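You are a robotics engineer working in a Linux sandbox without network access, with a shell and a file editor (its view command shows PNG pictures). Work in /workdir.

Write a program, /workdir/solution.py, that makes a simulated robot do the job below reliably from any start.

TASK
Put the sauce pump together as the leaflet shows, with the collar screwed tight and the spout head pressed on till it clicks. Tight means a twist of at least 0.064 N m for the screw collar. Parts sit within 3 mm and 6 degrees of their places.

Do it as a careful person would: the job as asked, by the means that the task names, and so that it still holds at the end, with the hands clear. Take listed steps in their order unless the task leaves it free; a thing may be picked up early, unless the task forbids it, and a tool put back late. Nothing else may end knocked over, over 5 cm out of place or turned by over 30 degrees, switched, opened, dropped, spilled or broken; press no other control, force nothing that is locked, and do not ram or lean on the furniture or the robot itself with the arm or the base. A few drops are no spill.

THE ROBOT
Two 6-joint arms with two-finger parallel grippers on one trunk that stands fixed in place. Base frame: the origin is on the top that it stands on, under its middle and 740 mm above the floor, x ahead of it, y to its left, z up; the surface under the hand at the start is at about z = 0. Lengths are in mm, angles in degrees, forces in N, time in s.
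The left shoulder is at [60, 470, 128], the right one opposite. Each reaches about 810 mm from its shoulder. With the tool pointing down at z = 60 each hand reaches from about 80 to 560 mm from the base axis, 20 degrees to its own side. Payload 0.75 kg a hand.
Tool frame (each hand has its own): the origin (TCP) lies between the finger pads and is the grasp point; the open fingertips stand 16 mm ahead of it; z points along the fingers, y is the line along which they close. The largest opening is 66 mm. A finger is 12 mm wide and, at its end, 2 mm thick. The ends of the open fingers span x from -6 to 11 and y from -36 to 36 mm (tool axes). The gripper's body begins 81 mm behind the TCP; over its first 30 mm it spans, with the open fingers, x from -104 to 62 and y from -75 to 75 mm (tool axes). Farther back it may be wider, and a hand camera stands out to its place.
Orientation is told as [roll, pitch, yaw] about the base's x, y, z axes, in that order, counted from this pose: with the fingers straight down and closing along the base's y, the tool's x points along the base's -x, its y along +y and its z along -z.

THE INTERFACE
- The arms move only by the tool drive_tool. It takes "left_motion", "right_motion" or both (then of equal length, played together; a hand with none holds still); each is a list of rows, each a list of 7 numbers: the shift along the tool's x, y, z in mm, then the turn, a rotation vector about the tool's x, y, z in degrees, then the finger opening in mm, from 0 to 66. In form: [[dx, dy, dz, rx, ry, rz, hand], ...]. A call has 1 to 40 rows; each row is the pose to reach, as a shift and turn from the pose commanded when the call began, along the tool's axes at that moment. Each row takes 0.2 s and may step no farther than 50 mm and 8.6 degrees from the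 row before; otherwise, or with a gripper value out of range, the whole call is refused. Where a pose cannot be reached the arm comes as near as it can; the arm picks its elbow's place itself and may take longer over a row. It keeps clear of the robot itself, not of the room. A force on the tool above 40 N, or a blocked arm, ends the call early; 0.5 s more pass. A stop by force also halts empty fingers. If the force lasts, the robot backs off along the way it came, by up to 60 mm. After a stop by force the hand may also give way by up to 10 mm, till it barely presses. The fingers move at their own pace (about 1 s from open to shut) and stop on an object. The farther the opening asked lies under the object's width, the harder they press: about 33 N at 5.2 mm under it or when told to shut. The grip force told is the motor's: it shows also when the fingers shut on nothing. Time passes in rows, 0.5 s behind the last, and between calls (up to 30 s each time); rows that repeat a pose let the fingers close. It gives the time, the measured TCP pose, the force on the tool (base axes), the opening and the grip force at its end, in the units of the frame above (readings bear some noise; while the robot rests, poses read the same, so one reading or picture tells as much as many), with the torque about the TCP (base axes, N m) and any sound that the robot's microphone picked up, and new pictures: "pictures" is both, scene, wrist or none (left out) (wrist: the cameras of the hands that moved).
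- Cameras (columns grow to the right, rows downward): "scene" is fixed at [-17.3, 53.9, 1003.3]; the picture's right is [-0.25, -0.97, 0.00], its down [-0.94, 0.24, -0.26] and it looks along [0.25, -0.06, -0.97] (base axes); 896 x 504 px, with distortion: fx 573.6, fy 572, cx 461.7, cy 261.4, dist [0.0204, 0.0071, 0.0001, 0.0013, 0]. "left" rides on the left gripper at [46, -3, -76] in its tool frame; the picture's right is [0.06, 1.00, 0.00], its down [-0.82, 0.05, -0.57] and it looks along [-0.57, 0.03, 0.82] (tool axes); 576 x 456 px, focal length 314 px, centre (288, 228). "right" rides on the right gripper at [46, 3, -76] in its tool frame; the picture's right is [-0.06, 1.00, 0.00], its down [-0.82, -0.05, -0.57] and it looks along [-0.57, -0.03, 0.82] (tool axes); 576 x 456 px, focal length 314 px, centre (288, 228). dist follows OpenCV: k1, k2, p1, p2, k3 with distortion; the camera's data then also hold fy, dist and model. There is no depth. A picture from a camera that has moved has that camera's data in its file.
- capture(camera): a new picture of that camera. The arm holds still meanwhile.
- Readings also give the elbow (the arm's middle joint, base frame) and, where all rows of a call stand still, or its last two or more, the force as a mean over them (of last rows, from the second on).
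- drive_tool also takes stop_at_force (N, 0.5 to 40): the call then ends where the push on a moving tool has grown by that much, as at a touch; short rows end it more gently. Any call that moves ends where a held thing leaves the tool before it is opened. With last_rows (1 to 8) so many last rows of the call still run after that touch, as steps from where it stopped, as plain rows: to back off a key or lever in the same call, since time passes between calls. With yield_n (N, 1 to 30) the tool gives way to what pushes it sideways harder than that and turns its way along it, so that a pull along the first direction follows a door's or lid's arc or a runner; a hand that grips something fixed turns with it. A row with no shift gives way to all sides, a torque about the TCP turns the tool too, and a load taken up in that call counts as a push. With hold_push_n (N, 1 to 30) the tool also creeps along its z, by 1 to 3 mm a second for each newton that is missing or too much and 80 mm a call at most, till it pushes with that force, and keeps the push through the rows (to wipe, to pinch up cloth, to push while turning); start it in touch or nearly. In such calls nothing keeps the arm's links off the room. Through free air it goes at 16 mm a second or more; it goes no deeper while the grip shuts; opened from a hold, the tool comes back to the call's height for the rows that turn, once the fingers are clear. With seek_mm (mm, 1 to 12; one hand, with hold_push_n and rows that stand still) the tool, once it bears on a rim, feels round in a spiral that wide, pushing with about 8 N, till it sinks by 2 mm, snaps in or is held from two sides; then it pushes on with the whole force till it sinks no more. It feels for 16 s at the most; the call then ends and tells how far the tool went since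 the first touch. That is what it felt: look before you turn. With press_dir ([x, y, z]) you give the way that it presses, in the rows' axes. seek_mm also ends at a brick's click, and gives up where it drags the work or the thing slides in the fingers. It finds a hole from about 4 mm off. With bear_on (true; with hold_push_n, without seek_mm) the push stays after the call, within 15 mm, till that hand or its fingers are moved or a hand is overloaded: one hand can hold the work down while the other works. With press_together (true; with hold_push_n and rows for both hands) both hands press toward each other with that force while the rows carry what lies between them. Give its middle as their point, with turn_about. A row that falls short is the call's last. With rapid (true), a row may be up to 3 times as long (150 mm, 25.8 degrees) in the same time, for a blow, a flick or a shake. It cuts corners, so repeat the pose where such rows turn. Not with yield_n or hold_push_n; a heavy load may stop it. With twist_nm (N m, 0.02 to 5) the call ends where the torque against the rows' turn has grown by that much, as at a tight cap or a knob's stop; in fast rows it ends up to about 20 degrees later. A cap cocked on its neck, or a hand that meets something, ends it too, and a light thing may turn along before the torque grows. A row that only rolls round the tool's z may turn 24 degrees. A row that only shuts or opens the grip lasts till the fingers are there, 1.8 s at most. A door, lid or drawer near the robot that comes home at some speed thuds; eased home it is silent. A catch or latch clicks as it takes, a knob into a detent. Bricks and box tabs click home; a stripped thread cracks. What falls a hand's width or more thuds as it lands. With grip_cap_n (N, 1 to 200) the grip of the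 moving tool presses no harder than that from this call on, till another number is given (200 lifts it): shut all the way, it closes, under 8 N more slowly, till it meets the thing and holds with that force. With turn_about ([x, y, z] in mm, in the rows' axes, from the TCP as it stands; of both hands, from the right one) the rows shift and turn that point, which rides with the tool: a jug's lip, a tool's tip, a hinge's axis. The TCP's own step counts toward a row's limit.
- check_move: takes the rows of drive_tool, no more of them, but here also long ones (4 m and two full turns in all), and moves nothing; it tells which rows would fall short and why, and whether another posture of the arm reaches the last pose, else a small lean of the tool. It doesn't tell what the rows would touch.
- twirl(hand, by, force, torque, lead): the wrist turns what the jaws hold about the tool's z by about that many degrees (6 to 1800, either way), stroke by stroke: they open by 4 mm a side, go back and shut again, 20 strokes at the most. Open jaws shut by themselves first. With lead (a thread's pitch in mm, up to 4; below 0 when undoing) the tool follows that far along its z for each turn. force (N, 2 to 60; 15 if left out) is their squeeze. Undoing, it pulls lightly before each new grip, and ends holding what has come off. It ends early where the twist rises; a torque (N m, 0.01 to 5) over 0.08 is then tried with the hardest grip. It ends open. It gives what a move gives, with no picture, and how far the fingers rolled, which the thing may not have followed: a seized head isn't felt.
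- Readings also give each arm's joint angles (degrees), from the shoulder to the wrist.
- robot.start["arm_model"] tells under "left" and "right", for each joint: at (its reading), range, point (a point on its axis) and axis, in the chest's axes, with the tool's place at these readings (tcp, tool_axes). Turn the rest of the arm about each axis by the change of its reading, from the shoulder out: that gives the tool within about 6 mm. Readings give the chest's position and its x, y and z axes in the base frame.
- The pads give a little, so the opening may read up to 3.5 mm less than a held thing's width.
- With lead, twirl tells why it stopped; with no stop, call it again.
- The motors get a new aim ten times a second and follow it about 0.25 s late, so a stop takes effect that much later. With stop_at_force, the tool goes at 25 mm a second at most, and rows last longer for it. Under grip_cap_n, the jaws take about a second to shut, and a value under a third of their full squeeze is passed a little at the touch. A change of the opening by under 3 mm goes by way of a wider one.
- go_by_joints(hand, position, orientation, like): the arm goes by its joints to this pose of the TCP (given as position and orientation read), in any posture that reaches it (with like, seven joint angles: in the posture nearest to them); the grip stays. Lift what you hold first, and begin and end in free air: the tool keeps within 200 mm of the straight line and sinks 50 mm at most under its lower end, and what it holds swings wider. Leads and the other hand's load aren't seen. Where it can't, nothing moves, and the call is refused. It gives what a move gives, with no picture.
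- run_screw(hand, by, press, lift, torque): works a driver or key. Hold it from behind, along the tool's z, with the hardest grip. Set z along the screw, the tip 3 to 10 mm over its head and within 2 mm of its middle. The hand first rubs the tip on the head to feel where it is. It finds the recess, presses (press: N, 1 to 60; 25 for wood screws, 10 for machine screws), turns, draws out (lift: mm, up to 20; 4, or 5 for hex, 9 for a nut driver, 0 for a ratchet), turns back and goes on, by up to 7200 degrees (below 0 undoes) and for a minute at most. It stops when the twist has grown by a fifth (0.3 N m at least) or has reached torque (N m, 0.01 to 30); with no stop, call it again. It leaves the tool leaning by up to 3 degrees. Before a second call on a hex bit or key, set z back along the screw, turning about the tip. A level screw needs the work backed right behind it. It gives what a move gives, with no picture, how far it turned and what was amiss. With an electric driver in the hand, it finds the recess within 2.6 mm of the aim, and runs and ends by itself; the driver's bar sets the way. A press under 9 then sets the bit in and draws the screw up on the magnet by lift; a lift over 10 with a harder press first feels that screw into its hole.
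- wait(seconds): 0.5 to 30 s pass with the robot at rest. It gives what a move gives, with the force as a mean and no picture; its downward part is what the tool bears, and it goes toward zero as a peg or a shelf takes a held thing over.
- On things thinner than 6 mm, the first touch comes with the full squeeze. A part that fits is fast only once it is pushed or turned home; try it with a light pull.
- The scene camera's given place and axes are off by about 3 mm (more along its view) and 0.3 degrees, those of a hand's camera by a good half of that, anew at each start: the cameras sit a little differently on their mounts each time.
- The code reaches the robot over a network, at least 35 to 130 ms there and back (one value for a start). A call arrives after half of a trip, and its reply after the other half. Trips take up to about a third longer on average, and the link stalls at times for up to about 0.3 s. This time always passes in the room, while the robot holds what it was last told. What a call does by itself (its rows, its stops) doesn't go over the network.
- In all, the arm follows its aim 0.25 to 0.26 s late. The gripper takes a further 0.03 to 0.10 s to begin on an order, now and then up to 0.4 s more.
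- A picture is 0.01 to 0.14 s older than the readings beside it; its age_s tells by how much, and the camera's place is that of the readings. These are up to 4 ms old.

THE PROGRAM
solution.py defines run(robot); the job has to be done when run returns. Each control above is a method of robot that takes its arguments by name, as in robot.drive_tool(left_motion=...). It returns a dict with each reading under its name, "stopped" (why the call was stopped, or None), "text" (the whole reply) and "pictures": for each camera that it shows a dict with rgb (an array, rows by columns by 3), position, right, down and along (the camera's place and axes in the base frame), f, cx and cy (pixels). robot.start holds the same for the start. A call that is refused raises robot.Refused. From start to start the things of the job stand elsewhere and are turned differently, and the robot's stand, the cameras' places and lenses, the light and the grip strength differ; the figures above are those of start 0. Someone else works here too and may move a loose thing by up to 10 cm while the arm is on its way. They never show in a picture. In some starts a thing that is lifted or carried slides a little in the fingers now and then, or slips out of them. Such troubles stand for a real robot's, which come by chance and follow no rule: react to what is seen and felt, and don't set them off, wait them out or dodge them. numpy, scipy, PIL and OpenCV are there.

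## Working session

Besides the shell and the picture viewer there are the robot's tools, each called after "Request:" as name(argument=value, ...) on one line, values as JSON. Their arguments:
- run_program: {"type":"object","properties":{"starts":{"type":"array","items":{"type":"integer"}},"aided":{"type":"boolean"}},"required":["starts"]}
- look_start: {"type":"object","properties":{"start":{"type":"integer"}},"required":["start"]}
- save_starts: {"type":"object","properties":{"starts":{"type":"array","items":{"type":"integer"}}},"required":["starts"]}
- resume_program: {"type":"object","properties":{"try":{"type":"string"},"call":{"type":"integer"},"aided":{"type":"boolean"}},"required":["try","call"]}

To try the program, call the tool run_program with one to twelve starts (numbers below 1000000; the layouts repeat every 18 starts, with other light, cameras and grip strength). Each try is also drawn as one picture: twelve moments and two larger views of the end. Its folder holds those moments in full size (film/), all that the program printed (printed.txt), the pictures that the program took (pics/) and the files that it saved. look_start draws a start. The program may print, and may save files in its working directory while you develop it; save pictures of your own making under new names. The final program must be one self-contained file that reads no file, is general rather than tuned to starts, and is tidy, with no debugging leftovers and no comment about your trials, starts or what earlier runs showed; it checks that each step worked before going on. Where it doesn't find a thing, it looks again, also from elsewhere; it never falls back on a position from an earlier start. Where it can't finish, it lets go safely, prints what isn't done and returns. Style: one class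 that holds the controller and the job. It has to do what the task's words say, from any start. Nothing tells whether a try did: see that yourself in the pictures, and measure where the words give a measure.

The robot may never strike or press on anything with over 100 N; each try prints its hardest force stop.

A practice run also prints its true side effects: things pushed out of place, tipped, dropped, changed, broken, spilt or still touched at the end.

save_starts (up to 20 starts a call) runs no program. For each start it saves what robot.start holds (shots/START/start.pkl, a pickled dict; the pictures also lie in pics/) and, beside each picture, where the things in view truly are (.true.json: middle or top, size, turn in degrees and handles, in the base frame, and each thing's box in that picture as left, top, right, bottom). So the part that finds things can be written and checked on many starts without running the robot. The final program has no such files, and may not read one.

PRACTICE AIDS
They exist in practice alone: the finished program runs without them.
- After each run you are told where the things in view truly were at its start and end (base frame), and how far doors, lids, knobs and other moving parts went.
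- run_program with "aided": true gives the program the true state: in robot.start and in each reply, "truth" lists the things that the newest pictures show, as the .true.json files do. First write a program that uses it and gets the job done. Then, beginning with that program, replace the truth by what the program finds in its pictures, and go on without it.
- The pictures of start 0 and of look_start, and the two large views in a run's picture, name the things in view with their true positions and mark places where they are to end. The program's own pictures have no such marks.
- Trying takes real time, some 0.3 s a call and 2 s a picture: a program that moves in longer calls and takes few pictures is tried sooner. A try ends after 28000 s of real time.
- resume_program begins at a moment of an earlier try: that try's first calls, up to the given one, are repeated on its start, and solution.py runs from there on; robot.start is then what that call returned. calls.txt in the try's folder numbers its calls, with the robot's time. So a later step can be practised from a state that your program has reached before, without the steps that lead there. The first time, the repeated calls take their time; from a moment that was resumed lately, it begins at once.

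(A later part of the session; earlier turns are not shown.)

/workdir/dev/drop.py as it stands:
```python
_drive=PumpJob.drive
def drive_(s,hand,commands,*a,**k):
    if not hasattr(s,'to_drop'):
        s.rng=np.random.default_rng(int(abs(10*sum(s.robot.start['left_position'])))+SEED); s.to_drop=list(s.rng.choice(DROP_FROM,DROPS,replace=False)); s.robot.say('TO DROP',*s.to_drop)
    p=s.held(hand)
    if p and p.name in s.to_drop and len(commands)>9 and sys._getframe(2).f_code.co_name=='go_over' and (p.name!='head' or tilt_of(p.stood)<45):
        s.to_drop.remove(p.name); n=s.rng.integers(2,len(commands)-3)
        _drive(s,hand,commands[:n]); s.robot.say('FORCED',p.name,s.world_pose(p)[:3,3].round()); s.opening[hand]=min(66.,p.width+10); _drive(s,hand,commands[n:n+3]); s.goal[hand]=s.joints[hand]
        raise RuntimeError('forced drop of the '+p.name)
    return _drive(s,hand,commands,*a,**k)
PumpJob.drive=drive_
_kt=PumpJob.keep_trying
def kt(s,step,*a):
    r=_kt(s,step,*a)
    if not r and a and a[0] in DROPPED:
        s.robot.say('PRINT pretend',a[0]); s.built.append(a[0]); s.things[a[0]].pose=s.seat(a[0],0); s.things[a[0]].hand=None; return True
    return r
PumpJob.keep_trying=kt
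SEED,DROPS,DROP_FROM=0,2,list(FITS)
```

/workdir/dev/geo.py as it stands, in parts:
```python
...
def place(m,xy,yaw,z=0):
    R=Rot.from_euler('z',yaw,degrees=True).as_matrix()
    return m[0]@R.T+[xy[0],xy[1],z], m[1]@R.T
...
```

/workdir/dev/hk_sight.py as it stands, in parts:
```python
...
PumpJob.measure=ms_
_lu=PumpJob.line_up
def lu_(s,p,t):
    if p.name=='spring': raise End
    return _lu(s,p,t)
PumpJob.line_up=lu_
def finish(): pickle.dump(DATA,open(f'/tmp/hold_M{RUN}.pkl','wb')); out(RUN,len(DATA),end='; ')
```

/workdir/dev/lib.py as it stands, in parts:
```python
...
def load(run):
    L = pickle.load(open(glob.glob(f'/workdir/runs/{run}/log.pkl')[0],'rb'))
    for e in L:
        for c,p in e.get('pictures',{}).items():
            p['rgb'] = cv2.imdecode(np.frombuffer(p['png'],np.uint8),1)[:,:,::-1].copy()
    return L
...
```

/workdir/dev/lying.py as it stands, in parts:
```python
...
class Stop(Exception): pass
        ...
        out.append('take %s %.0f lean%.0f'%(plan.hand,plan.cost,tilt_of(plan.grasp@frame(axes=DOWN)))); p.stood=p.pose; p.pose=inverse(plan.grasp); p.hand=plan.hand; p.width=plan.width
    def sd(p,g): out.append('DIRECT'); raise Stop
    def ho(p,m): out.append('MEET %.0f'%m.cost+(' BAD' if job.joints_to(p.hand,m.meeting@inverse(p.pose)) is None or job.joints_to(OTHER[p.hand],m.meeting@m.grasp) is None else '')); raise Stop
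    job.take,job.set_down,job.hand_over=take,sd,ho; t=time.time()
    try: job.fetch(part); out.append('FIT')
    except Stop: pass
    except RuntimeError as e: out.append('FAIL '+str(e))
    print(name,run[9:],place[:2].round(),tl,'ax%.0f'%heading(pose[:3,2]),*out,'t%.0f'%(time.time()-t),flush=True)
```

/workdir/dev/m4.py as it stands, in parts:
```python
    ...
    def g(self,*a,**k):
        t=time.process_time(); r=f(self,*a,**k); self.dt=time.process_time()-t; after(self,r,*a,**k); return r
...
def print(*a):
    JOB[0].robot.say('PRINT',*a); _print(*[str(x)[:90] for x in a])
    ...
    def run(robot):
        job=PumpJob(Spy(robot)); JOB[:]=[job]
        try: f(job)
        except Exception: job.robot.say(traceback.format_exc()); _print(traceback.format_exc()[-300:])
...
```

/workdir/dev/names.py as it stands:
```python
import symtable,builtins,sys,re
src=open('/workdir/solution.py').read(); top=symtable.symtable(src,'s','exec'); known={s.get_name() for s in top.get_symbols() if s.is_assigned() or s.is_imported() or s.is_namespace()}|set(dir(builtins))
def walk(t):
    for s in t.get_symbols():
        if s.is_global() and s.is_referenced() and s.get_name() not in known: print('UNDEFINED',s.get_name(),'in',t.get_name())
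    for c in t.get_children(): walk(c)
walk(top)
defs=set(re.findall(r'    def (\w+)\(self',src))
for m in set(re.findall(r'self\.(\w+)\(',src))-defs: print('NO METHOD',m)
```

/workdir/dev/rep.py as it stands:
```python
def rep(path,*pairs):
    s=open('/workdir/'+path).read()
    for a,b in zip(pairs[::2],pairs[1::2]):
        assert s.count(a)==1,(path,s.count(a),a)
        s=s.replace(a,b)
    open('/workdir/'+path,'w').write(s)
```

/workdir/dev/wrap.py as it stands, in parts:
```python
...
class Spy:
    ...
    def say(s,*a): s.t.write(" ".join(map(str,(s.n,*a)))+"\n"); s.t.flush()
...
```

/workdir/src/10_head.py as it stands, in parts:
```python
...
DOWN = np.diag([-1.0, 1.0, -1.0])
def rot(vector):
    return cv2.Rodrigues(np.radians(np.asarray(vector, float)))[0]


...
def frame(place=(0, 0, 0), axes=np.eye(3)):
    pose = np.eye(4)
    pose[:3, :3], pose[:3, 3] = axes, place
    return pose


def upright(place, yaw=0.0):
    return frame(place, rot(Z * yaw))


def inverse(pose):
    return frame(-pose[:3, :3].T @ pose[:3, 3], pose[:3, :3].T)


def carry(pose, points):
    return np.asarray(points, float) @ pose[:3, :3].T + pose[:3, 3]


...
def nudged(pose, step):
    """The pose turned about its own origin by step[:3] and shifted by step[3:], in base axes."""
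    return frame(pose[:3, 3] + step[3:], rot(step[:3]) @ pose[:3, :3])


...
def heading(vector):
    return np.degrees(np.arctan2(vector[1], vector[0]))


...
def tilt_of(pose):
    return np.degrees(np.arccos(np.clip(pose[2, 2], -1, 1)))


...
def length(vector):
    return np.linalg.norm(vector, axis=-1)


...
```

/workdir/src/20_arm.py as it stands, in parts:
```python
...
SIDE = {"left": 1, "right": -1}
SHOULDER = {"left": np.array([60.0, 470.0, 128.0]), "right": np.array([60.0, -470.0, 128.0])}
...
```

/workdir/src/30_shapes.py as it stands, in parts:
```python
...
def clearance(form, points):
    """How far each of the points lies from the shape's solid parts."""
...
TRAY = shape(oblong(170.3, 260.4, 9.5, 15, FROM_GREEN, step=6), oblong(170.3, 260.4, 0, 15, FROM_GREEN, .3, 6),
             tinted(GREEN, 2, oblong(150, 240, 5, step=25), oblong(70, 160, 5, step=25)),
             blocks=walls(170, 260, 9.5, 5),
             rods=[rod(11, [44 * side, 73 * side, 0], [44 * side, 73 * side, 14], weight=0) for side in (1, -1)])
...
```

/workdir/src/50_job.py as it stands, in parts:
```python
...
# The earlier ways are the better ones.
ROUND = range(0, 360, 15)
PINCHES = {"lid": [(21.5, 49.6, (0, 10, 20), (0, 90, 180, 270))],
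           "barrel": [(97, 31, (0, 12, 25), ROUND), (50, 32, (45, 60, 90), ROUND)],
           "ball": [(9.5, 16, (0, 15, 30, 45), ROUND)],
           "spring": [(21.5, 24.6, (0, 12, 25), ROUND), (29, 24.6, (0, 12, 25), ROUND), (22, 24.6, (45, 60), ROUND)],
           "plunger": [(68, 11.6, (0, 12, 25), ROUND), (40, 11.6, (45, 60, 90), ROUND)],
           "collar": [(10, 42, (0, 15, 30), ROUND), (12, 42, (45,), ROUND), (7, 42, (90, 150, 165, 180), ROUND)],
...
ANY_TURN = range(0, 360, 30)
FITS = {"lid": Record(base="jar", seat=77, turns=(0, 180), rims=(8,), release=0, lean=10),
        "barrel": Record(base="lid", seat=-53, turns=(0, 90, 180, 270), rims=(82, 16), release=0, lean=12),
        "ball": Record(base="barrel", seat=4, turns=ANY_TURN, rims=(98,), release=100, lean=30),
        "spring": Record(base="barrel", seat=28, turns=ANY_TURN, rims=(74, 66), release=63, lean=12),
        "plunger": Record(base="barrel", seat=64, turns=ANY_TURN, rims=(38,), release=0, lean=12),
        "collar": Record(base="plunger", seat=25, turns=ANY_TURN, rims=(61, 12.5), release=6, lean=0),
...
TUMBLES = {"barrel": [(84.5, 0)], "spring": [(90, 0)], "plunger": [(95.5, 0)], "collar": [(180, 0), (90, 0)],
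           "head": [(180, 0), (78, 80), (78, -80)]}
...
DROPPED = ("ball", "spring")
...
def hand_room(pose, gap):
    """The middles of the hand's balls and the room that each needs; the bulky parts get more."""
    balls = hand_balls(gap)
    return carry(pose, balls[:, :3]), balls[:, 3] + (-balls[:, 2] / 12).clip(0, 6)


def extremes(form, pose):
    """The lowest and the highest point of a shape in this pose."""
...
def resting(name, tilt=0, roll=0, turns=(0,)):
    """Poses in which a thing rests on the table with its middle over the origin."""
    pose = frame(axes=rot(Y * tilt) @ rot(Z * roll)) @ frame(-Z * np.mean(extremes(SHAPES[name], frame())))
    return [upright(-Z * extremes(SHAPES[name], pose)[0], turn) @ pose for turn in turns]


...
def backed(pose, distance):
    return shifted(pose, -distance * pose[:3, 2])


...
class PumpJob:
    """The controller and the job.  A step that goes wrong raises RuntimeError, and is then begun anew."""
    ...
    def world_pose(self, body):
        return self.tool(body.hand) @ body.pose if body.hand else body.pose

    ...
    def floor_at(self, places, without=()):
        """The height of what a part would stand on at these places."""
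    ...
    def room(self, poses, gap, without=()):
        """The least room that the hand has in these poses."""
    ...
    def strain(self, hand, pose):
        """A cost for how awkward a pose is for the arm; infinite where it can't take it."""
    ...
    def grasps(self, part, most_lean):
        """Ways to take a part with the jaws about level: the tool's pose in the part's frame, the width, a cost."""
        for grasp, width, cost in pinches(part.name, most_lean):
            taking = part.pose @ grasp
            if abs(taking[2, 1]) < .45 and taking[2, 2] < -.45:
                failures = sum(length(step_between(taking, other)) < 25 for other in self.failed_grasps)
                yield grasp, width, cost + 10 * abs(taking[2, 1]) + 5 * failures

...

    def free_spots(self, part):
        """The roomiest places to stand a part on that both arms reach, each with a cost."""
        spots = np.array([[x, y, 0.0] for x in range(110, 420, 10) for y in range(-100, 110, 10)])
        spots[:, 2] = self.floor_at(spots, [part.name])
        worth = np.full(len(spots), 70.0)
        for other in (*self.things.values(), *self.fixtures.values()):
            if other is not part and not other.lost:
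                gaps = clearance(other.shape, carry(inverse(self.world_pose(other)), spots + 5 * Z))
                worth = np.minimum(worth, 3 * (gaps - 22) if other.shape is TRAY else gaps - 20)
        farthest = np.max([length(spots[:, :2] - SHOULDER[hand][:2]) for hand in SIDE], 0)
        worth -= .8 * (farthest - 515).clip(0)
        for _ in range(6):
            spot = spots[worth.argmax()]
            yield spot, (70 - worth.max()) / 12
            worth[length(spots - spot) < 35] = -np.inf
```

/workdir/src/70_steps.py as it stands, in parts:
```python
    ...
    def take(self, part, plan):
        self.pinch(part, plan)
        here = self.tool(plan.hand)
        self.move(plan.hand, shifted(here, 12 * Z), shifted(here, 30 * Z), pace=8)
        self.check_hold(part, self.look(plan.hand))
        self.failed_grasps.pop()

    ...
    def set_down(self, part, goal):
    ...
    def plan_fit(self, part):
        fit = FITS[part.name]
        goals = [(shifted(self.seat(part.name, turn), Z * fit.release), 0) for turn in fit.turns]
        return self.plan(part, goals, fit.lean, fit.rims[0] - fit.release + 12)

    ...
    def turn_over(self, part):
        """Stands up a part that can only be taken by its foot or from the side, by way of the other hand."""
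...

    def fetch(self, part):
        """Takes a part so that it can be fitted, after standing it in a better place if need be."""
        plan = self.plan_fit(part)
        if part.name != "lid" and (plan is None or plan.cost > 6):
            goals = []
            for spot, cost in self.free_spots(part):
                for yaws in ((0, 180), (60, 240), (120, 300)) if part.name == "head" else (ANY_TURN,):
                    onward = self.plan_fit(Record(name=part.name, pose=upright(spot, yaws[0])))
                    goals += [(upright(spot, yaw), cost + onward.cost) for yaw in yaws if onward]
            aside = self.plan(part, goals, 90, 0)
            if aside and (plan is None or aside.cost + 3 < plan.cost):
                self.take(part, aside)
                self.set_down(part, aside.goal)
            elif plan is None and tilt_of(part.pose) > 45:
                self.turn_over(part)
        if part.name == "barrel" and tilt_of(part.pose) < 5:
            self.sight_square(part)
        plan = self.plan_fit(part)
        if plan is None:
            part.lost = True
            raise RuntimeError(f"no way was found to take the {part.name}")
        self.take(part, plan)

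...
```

```bash
sleep 400; tail -n +21 /tmp/o1 | cut -c1-130
```

```text
collar 2 [265. 173.] (180, 0) ax-18 take left 26 lean165 MEET 14 t41
collar 3 [ 185. -111.] (180, 0) ax-62 take right 24 lean150 MEET 12 t63
collar 4 [ 275. -162.] (180, 0) ax-76 take right 24 lean150 MEET 11 t69
collar 5 [ 141. -198.] (180, 0) ax-90 take right 24 lean150 MEET 11 t71
collar 8 [350. -48.] (90, 0) ax100 take right 20 lean90 MEET 8 t82
collar 9 [124. 184.] (180, 0) ax42 take left 27 lean150 MEET 11 t49
collar 10 [309.  79.] (90, 0) ax-139 take right 20 lean45 DIRECT t1
collar 13 [ 427. -319.] (90, 0) ax165 take right 22 lean30 DIRECT t1
head 2 [265. 173.] (180, 0) ax-18 take left 24 lean150 MEET 12 t28
head 3 [ 185. -111.] (180, 0) ax-62 take right 23 lean135 MEET 10 t50
```

```bash
cd /workdir && kill -- -$(cat /tmp/bash_jobs.1000/7d687c4d0871/pid) 2>/dev/null; tail -n +31 /tmp/o1 | cut -c1-130; tail -n 2 /tmp/o2; cat > /tmp/e.py <<'E'
exec(open('/workdir/dev/rep.py').read())
rep('src/50_job.py',
'''(22, 24.6, (45, 60), ROUND)]''','''(21, 24.6, (45, 60, 90), ROUND)]''',
'''    def free_spots(self, part):
        """The roomiest places to stand a part on that both arms reach, each with a cost."""
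        spots = np.array([[x, y, 0.0] for x in range(110, 420, 10) for y in range(-100, 110, 10)])
        spots[:, 2] = self.floor_at(spots, [part.name])
        worth = np.full(len(spots), 70.0)
        for other in (*self.things.values(), *self.fixtures.values()):
            if other is not part and not other.lost:
                gaps = clearance(other.shape, carry(inverse(self.world_pose(other)), spots + 5 * Z))
                worth = np.minimum(worth, 3 * (gaps - 22) if other.shape is TRAY else gaps - 20)
        farthest = np.max([length(spots[:, :2] - SHOULDER[hand][:2]) for hand in SIDE], 0)
        worth -= .8 * (farthest - 515).clip(0)
''','''    def roominess(self, part, places):
        """How much room there is for a part at each of these places on the table."""
        worth = np.full(len(places), 70.0)
        for other in (*self.things.values(), *self.fixtures.values()):
            if other is not part and not other.lost:
                gaps = clearance(other.shape, carry(inverse(self.world_pose(other)), places + 5 * Z))
                worth = np.minimum(worth, 3 * (gaps - 22) if other.shape is TRAY else gaps - 20)
        return worth

    def free_spots(self, part):
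        """The roomiest places to stand a part on that both arms reach, each with a cost."""
        spots = np.array([[x, y, 0.0] for x in range(110, 420, 10) for y in range(-100, 110, 10)])
        spots[:, 2] = self.floor_at(spots, [part.name])
        farthest = np.max([length(spots[:, :2] - SHOULDER[hand][:2]) for hand in SIDE], 0)
        worth = self.roominess(part, spots) - .8 * (farthest - 515).clip(0)
''')
rep('src/70_steps.py',
'''    def fetch(self, part):
        """Takes a part so that it can be fitted, after standing it in a better place if need be."""
        plan = self.plan_fit(part)
        if part.name != "lid" and (plan is None or plan.cost > 6):
            goals = []
            for spot, cost in self.free_spots(part):
                for yaws in ((0, 180), (60, 240), (120, 300)) if part.name == "head" else (ANY_TURN,):
                    onward = self.plan_fit(Record(name=part.name, pose=upright(spot, yaws[0])))
                    goals += [(upright(spot, yaw), cost + onward.cost) for yaw in yaws if onward]
            aside = self.plan(part, goals, 90, 0)
            if aside and (plan is None or aside.cost + 3 < plan.cost):
                self.take(part, aside)
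                self.set_down(part, aside.goal)
            elif plan is None and tilt_of(part.pose) > 45:
                self.turn_over(part)
''','''    def standing_places(self, part):
        """Poses to stand a part in from which it can be fitted, each with a cost."""
        goals = []
        for spot, cost in self.free_spots(part):
            for yaws in ((0, 180), (60, 240), (120, 300)) if part.name == "head" else (ANY_TURN,):
                onward = self.plan_fit(Record(name=part.name, pose=upright(spot, yaws[0])))
                goals += [(upright(spot, yaw), cost + onward.cost) for yaw in yaws if onward]
        return goals

    def lying_places(self, part, standing):
        """Poses to lay a fallen part in from which it can be stood up, each with a cost."""
        goals, roll = [], heading(part.pose[2, :2] * [-1, 1])
        axis = np.outer(np.linspace(*extremes(part.shape, frame()), 6), Z)
        for spot, cost in self.free_spots(part):
            for pose in (shifted(one, spot) for one in resting(part.name, TUMBLES[part.name][0][0], roll, ANY_TURN)):
                if self.roominess(part, carry(pose, axis) * [1, 1, 0]).min() > 0:
                    onward = self.plan(Record(name=part.name, pose=pose), standing, 60, 0)
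                    goals += [(pose, cost + onward.cost)] if onward else []
        return goals

    def shift_part(self, part, plan):
        self.take(part, plan)
        self.set_down(part, plan.goal)

    def stand_better(self, part, worth):
        """Stands a part where it is easier to fit, if that costs less than it is worth."""
        goals = self.standing_places(part)
        plan = self.plan(part, goals, 60, 0)
        if plan is None and tilt_of(part.pose) > 45:
            if part.name in ("head", "collar"):
                return self.turn_over(part)
            laying = self.plan(part, self.lying_places(part, goals), 90, 0)
            if laying:
                self.shift_part(part, laying)
                plan = self.plan(part, goals, 60, 0)
        if plan and plan.cost < worth:
            self.shift_part(part, plan)

    def fetch(self, part):
        """Takes a part so that it can be fitted, after standing it in a better place if need be."""
        plan = self.plan_fit(part)
        if part.name != "lid" and (plan is None or plan.cost > 6):
            self.stand_better(part, plan.cost - 3 if plan else np.inf)
''')
rep('dev/lying.py',"""    def sd(p,g): out.append('DIRECT'); raise Stop""","""    def sd(p,g):
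        if tilt_of(g)>45: out.append('LAY %s ax%.0f'%(g[:3,3].round(),heading(g[:3,2]))); p.pose=g; p.hand=None
        else: out.append('UP'); raise Stop""")
E
python /tmp/e.py; export OMP_NUM_THREADS=1; (timeout 500 python dev/lying.py spring 1 22) > /tmp/o1 2>&1 & (timeout 250 python dev/lying.py barrel 1 16; timeout 250 python dev/lying.py plunger 1 16) > /tmp/o2 2>&1; wait; cat /tmp/o1 /tmp/o2 | grep -v "lean[0-9]* UP t[0-9]$" | cut -c1-150
```

```text
head 4 [ 275. -162.] (180, 0) ax-76 take left 21 lean135 MEET 10 t27
head 9 [181. -95.] (78, -80) ax145 take right 22 lean105 MEET 9 t26
plunger 4 [ 126. -137.] (95.5, 0) ax114 take right 15 lean90 MEET 6 t66
plunger 5 [  62. -198.] (95.5, 0) ax152 take right 19 lean45 DIRECT t2
spring 2 [71. 67.] (90, 0) ax-166 take right 38 lean60 LAY [121. -25.  12.] ax-60 take right 19 lean45 UP t12
spring 3 [172. -78.] (90, 0) ax-7 take right 52 lean90 LAY [ 197. -100.   16.] ax180 take right 21 lean45 UP t12
spring 4 [445.  51.] (90, 0) ax-165 FAIL no way was found to take the spring t18
spring 8 [ 266. -277.] (90, 0) ax-136 take right 34 lean90 LAY [131.  15.  12.] ax-60 take right 17 lean45 UP t20
spring 10 [85.  6.] (90, 0) ax-53 FAIL no way was found to take the spring t10
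spring 13 [119. 103.] (90, 0) ax-114 FAIL no way was found to take the spring t12
spring 2 [146.   5.] (90, 0) ax-70 FAIL no way was found to take the spring t12
spring 3 [ 445. -259.] (90, 0) ax174 take right 42 lean60 LAY [ 197. -100.   16.] ax180 take right 21 lean45 UP t12
spring 4 [158.  75.] (90, 0) ax76 take left 32 lean90 LAY [205.   1.  12.] ax150 take right 15 lean45 UP t19
spring 8 [ 126. -137.] (90, 0) ax114 take right 32 lean60 LAY [131.  15.  12.] ax-60 take right 17 lean45 UP t19
spring 9 [ 337. -244.] (90, 0) ax143 take right 51 lean90 LAY [171. -25.  12.] ax-60 take right 18 lean45 UP t16
spring 13 [102.   2.] (90, 0) ax137 take right 53 lean90 LAY [257. -90.  16.] ax180 take left 20 lean45 UP t12
spring 20 [197. -46.] (90, 0) ax71 take right 33 lean60 LAY [121. -15.  12.] ax-60 take right 19 lean45 UP t12
barrel 20 [ 170. -336.] (84.5, 0) ax-128 take right 31 lean90 LAY [154.  55.  16.] ax150 take left 13 lean25 UP t12
barrel 5 [158.  75.] (84.5, 0) ax76 FAIL no way was found to take the barrel t14
plunger 9 [405. 133.] (95.5, 0) ax170 take left 38 lean90 LAY [216. -19.  14.] ax-150 take right 20 lean60 UP t17
plunger 10 [ 170. -336.] (95.5, 0) ax-128 FAIL no way was found to take the plunger t7
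plunger 13 [348. 111.] (95.5, 0) ax101 FAIL no way was found to take the plunger t5
plunger 4 [ 126. -137.] (95.5, 0) ax114 take right 28 lean90 LAY [98.  0. 14.] ax0 take right 14 lean45 UP t13
```

```bash
cd /workdir && cat > /tmp/dbg.py <<'E'
src=open('/workdir/dev/lying.py').read().replace("except RuntimeError as e: out.append('FAIL '+str(e))","""except RuntimeError as e:
        part.lost=False; rows=[]
        for g,w,c in job.grasps(part,90):
            t=part.pose@g
            for h in SIDE:
                st=sum(job.strain(h, one) for one in (t, backed(t, 45), shifted(t, 30 * Z))) / 2
                if st<99:
                    way=[backed(t,b) for b in (0,20,45)]; way+=[shifted(way[-1],Z*u) for u in (30,60,100)]
                    cs,ms=map(np.array,zip(*(hand_room(p,w+8) for p in way)))
                    near=min(((clearance(b.shape,carry(inverse(b.pose),cs))-ms).min().round(1),b.name) for b in (*job.things.values(),*job.fixtures.values()) if b is not part and not b.lost)
                    rows.append((round(job.room(way,w+8,[name]),1),h,round(st,1),round(tilt_of(g@frame(axes=DOWN))),near))
        print('FAIL',name,run,place.round(),'jar',job.things['jar'].pose[:2,3].round(),len(rows),sorted(rows)[-2:], 'lying goals',len(job.lying_places(part,job.standing_places(part))))""").replace("    print(name,run[9:]","    0 and print(name,run[9:]").replace("    try: job.fetch(part)","    if round(place[0]) not in (445,85,119,146,348,158,170): continue\n    try: job.fetch(part)")
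exec(src)
E
export OMP_NUM_THREADS=1; timeout 400 python /tmp/dbg.py spring 1 16 2>&1 | cut -c1-260 > /tmp/o1 & (timeout 200 python /tmp/dbg.py barrel 1 16; timeout 200 python /tmp/dbg.py plunger 1 16) 2>&1 | cut -c1-260 > /tmp/o2; wait; cat /tmp/o1 /tmp/o2 | sed 's/np.float64//g'
```

```text
FAIL spring 030_start4 [445.  51.   0.] jar [322. 162.] 26 [((0.1), 'left', (2.2), 45, ((3.5), 'lid')), ((0.1), 'right', (2.3), 45, ((3.5), 'lid'))] lying goals 39
FAIL spring 030_start10 [85.  6.  0.] jar [246. 109.] 25 [((-4.4), 'left', (0.2), 90, ((-4.4), 'stand')), ((-4.4), 'right', (3.2), 90, ((-4.4), 'stand'))] lying goals 7
FAIL spring 030_start13 [119. 103.   0.] jar [243.  97.] 12 [((-7.2), 'left', (4.7), 90, ((-7.2), 'lid')), ((-6.4), 'left', (0.0), 90, ((-6.4), 'lid'))] lying goals 11
FAIL spring 030_start2 [146.   5.   0.] jar [300.  62.] 15 [((-5.1), 'right', (0.2), 90, ((-5.1), 'stand')), ((-2.6), 'left', (0.1), 90, ((-2.6), 'stand'))] lying goals 12
FAIL barrel 030_start5 [158.  75.   0.] jar [289.  92.] 18 [((-9.9), 'right', (0.2), 90, ((-9.9), 'lid')), ((-7.1), 'left', (0.2), 90, ((-7.1), 'lid'))] lying goals 28
FAIL plunger 030_start10 [ 170. -336.    0.] jar [246. 110.] 2 [((-13.0), 'right', (4.9), 90, ((-13.0), 'stand')), ((3.3), 'right', (0.2), 90, ((44.2), 'stand'))] lying goals 5
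FAIL plunger 030_start13 [348. 111.   0.] jar [243.  97.] 9 [((2.5), 'left', (3.9), 90, ((2.5), 'lid')), ((3.3), 'left', (0.2), 90, ((3.9), 'lid'))] lying goals 2
```

```bash
cd /workdir && cat > /tmp/e.py <<'E'
exec(open('/workdir/dev/rep.py').read())
rep('src/50_job.py',
'''ROUND = range(0, 360, 15)
''','''ROUND, ASLANT = range(0, 360, 15), range(45, 121, 15)
''',
'''(50, 32, (45, 60, 90), ROUND)''','''(50, 32, ASLANT, ROUND)''',
'''(21, 24.6, (45, 60, 90), ROUND)''','''(21, 24.6, ASLANT, ROUND)''',
'''(40, 11.6, (45, 60, 90), ROUND)''','''(40, 11.6, ASLANT, ROUND)''')
rep('src/70_steps.py','''self.lying_places(part, goals), 90, 0)''','''self.lying_places(part, goals), 120, 0)''')
rep('dev/drop.py',"""a[0] in DROPPED""","""a[0]=='ball'""","""SEED,DROPS,DROP_FROM=0,2,list(FITS)""","""_lu=PumpJob.line_up
def lu(s,p,t):
    if not hasattr(s,'jar_at'): s.jar_at=s.rng.choice(list(FITS)+['none']*7); s.robot.say('JAR AT',s.jar_at)
    if p.name==s.jar_at:
        s.jar_at='done'; j=s.things['jar'].pose; by=rot(Z*s.rng.uniform(0,360))@X*s.rng.uniform(25,70); M=nudged(j,np.r_[0,0,s.rng.uniform(-25,25),by])@inverse(j)
        for n in s.built: s.things[n].pose=M@s.things[n].pose
        s.robot.say('FORCED jar belief',by.round())
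    return _lu(s,p,t)
PumpJob.line_up=lu
SEED,DROPS,DROP_FROM=1,2,list(FITS)""")
E
python /tmp/e.py; cat dev/res.py dev/build.sh; cat > /tmp/d.py <<'E'
import pickle,numpy as np
F=['lid','barrel','ball','spring','plunger','collar','head']
for k in range(36):
    s=pickle.load(open(f'/workdir/shots/{k}/start.pkl','rb')); r=np.random.default_rng(int(abs(10*sum(s['left_position'])))+1); print(k,*r.choice(F,2,replace=False),end='; ')
E
python /tmp/d.py; export OMP_NUM_THREADS=1; timeout 500 python dev/plans.py 50 2>&1 | tail -20 | cut -c1-200
```

```text
ATTEMPTS=4
def resume(job):
    t=job.robot.start['time_s']; p=job.robot.start['left_position']+job.robot.start['right_position']
    best=[]
    for f in glob.glob('/workdir/runs/0[2-9]*/ck_*.pkl'):
        r=pickle.load(open(f,'rb'))[0]['reply']
        best.append((length(np.subtract(p,r['left_position']+r['right_position'])),f))
    job.robot.say('RESUME',min(best)); restore(job,min(best)[1])
@safe
def run(job):
    if job.robot.start['time_s']<1: return job.work()
    resume(job)
    for n in FITS:
        if n not in job.built and (not job.keep_trying(job.fit,n) or n==globals().get('UNTIL')): break
#!/bin/bash
cd /workdir
if [ -z "$1" ]; then cat src/[1-9]*.py > solution.py; else cat src/[1-8]*.py dev/wrap.py "$@" > solution.py; fi
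python -c "compile(open('solution.py').read(),'s','exec')"
python dev/names.py
0 spring plunger; 1 plunger collar; 2 spring barrel; 3 plunger barrel; 4 plunger head; 5 collar spring; 6 ball collar; 7 plunger barrel; 8 plunger collar; 9 spring head; 10 ball head; 11 collar spring; 12 head ball; 13 spring lid; 14 barrel head; 15 head ball; 16 barrel spring; 17 collar plunger; 18 collar head; 19 ball lid; 20 ball barrel; 21 plunger barrel; 22 collar spring; 23 barrel plunger; 24 collar ball; 25 spring barrel; 26 collar plunger; 27 lid ball; 28 barrel lid; 29 collar spring; 30 barrel lid; 31 lid barrel; 32 collar spring; 33 ball head; 34 spring collar; 35 spring plunger; 0 lid:l0 bar:r0 > bar:l0 bal:r1 > bal:l0 spr:l2 plu:r1 > plu:l0 col:l1 hea:r1 > hea:l1
1 lid:l0 bar:r5 > bar:l0 bal:r4 spr:r4 > spr:l0 plu:l0 col:r4 > col:l1 hea:r4 > hea:l1
2 lid:l0 bar:r1 > bar:l0 bal:r2 spr:r5 plu:r2 > plu:l0 col:r2 > col:l1 hea:r3 > hea:l1
3 lid:l0 bar:l0 bal:r2 spr:l2 plu:r5 > plu:l1 col:r10 > col:l5 hea:l0
4 lid:l1 bar:l1 bal:l2 spr:l2 plu:r1 > plu:l0 col:l4 > col:l0 hea:r1 > hea:l2
5 lid:l0 bar:r2 > bar:l0 bal:r2 > bal:l1 spr:r2 > spr:l1 plu:l1 col:r2 > col:l1 hea:l6
6 lid:l0 bar:r1 > bar:l0 bal:r1 > bal:l0 spr:l1 plu:l1 col:l1 hea:r1 > hea:l2
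7 lid:l0 bar:r1 > bar:l0 bal:l3 spr:r2 > spr:l1 plu:l0 col:r2 > col:l1 hea:r2 > hea:l1
8 lid:l0 bar:r1 > bar:l0 bal:l1 spr:l1 plu:r1 > plu:l0 col:r1 > col:l0 hea:r1 > hea:l1
9 lid:l0 bar:r4 bal:r3 spr:r2 plu:r3 col:r7 > col:l4 hea:r4
10 lid:l0 bar:l2 bal:l1 spr:r2 > spr:l1 plu:r2 > plu:l1 col:r3 > col:l1 hea:r2 > hea:l1
11 lid:l0 bar:r4 bal:r2 spr:r6 plu:l2 col:r3 > col:l1 hea:r4 > hea:l1
12 lid:l2 bar:r5 > bar:l1 bal:l1 spr:r7 plu:l2 col:r5 > col:l1 hea:l3
13 lid:l0 bar:l1 bal:l4 spr:l5 plu:l0 col:r6 > col:l1 hea:r21 [meet 10 [300.   0. 300.] [ 63.  -3. 102.   3.  13. -40.] [ 49.   5.  81.  40.  61. -44.]] > hea:l1
14 lid:l0 bar:l2 bal:l5 spr:r3 > spr:l1 plu:r2 > plu:l0 col:r3 > col:l1 hea:r3 > hea:l1
15 lid:l1 bar:r6 > bar:l0 bal:r2 spr:l2 plu:r4 > plu:l0 col:l7 > col:l1 hea:r5 > hea:l1
16 lid:l0 bar:r1 > bar:l0 bal:l3 spr:l2 plu:r3 > plu:l0 col:r1 > col:l1 hea:l0
17 lid:l0 bar:r5 > bar:l1 bal:l13 spr:l3 plu:l0 col:r4 > col:l1 hea:r4 > hea:l1
```

```bash
cd /workdir && sed -i 's/^ATTEMPTS=4/ATTEMPTS=5/' dev/res.py && bash dev/build.sh dev/m4.py dev/drop.py dev/res.py
```

```text
(no output)
```

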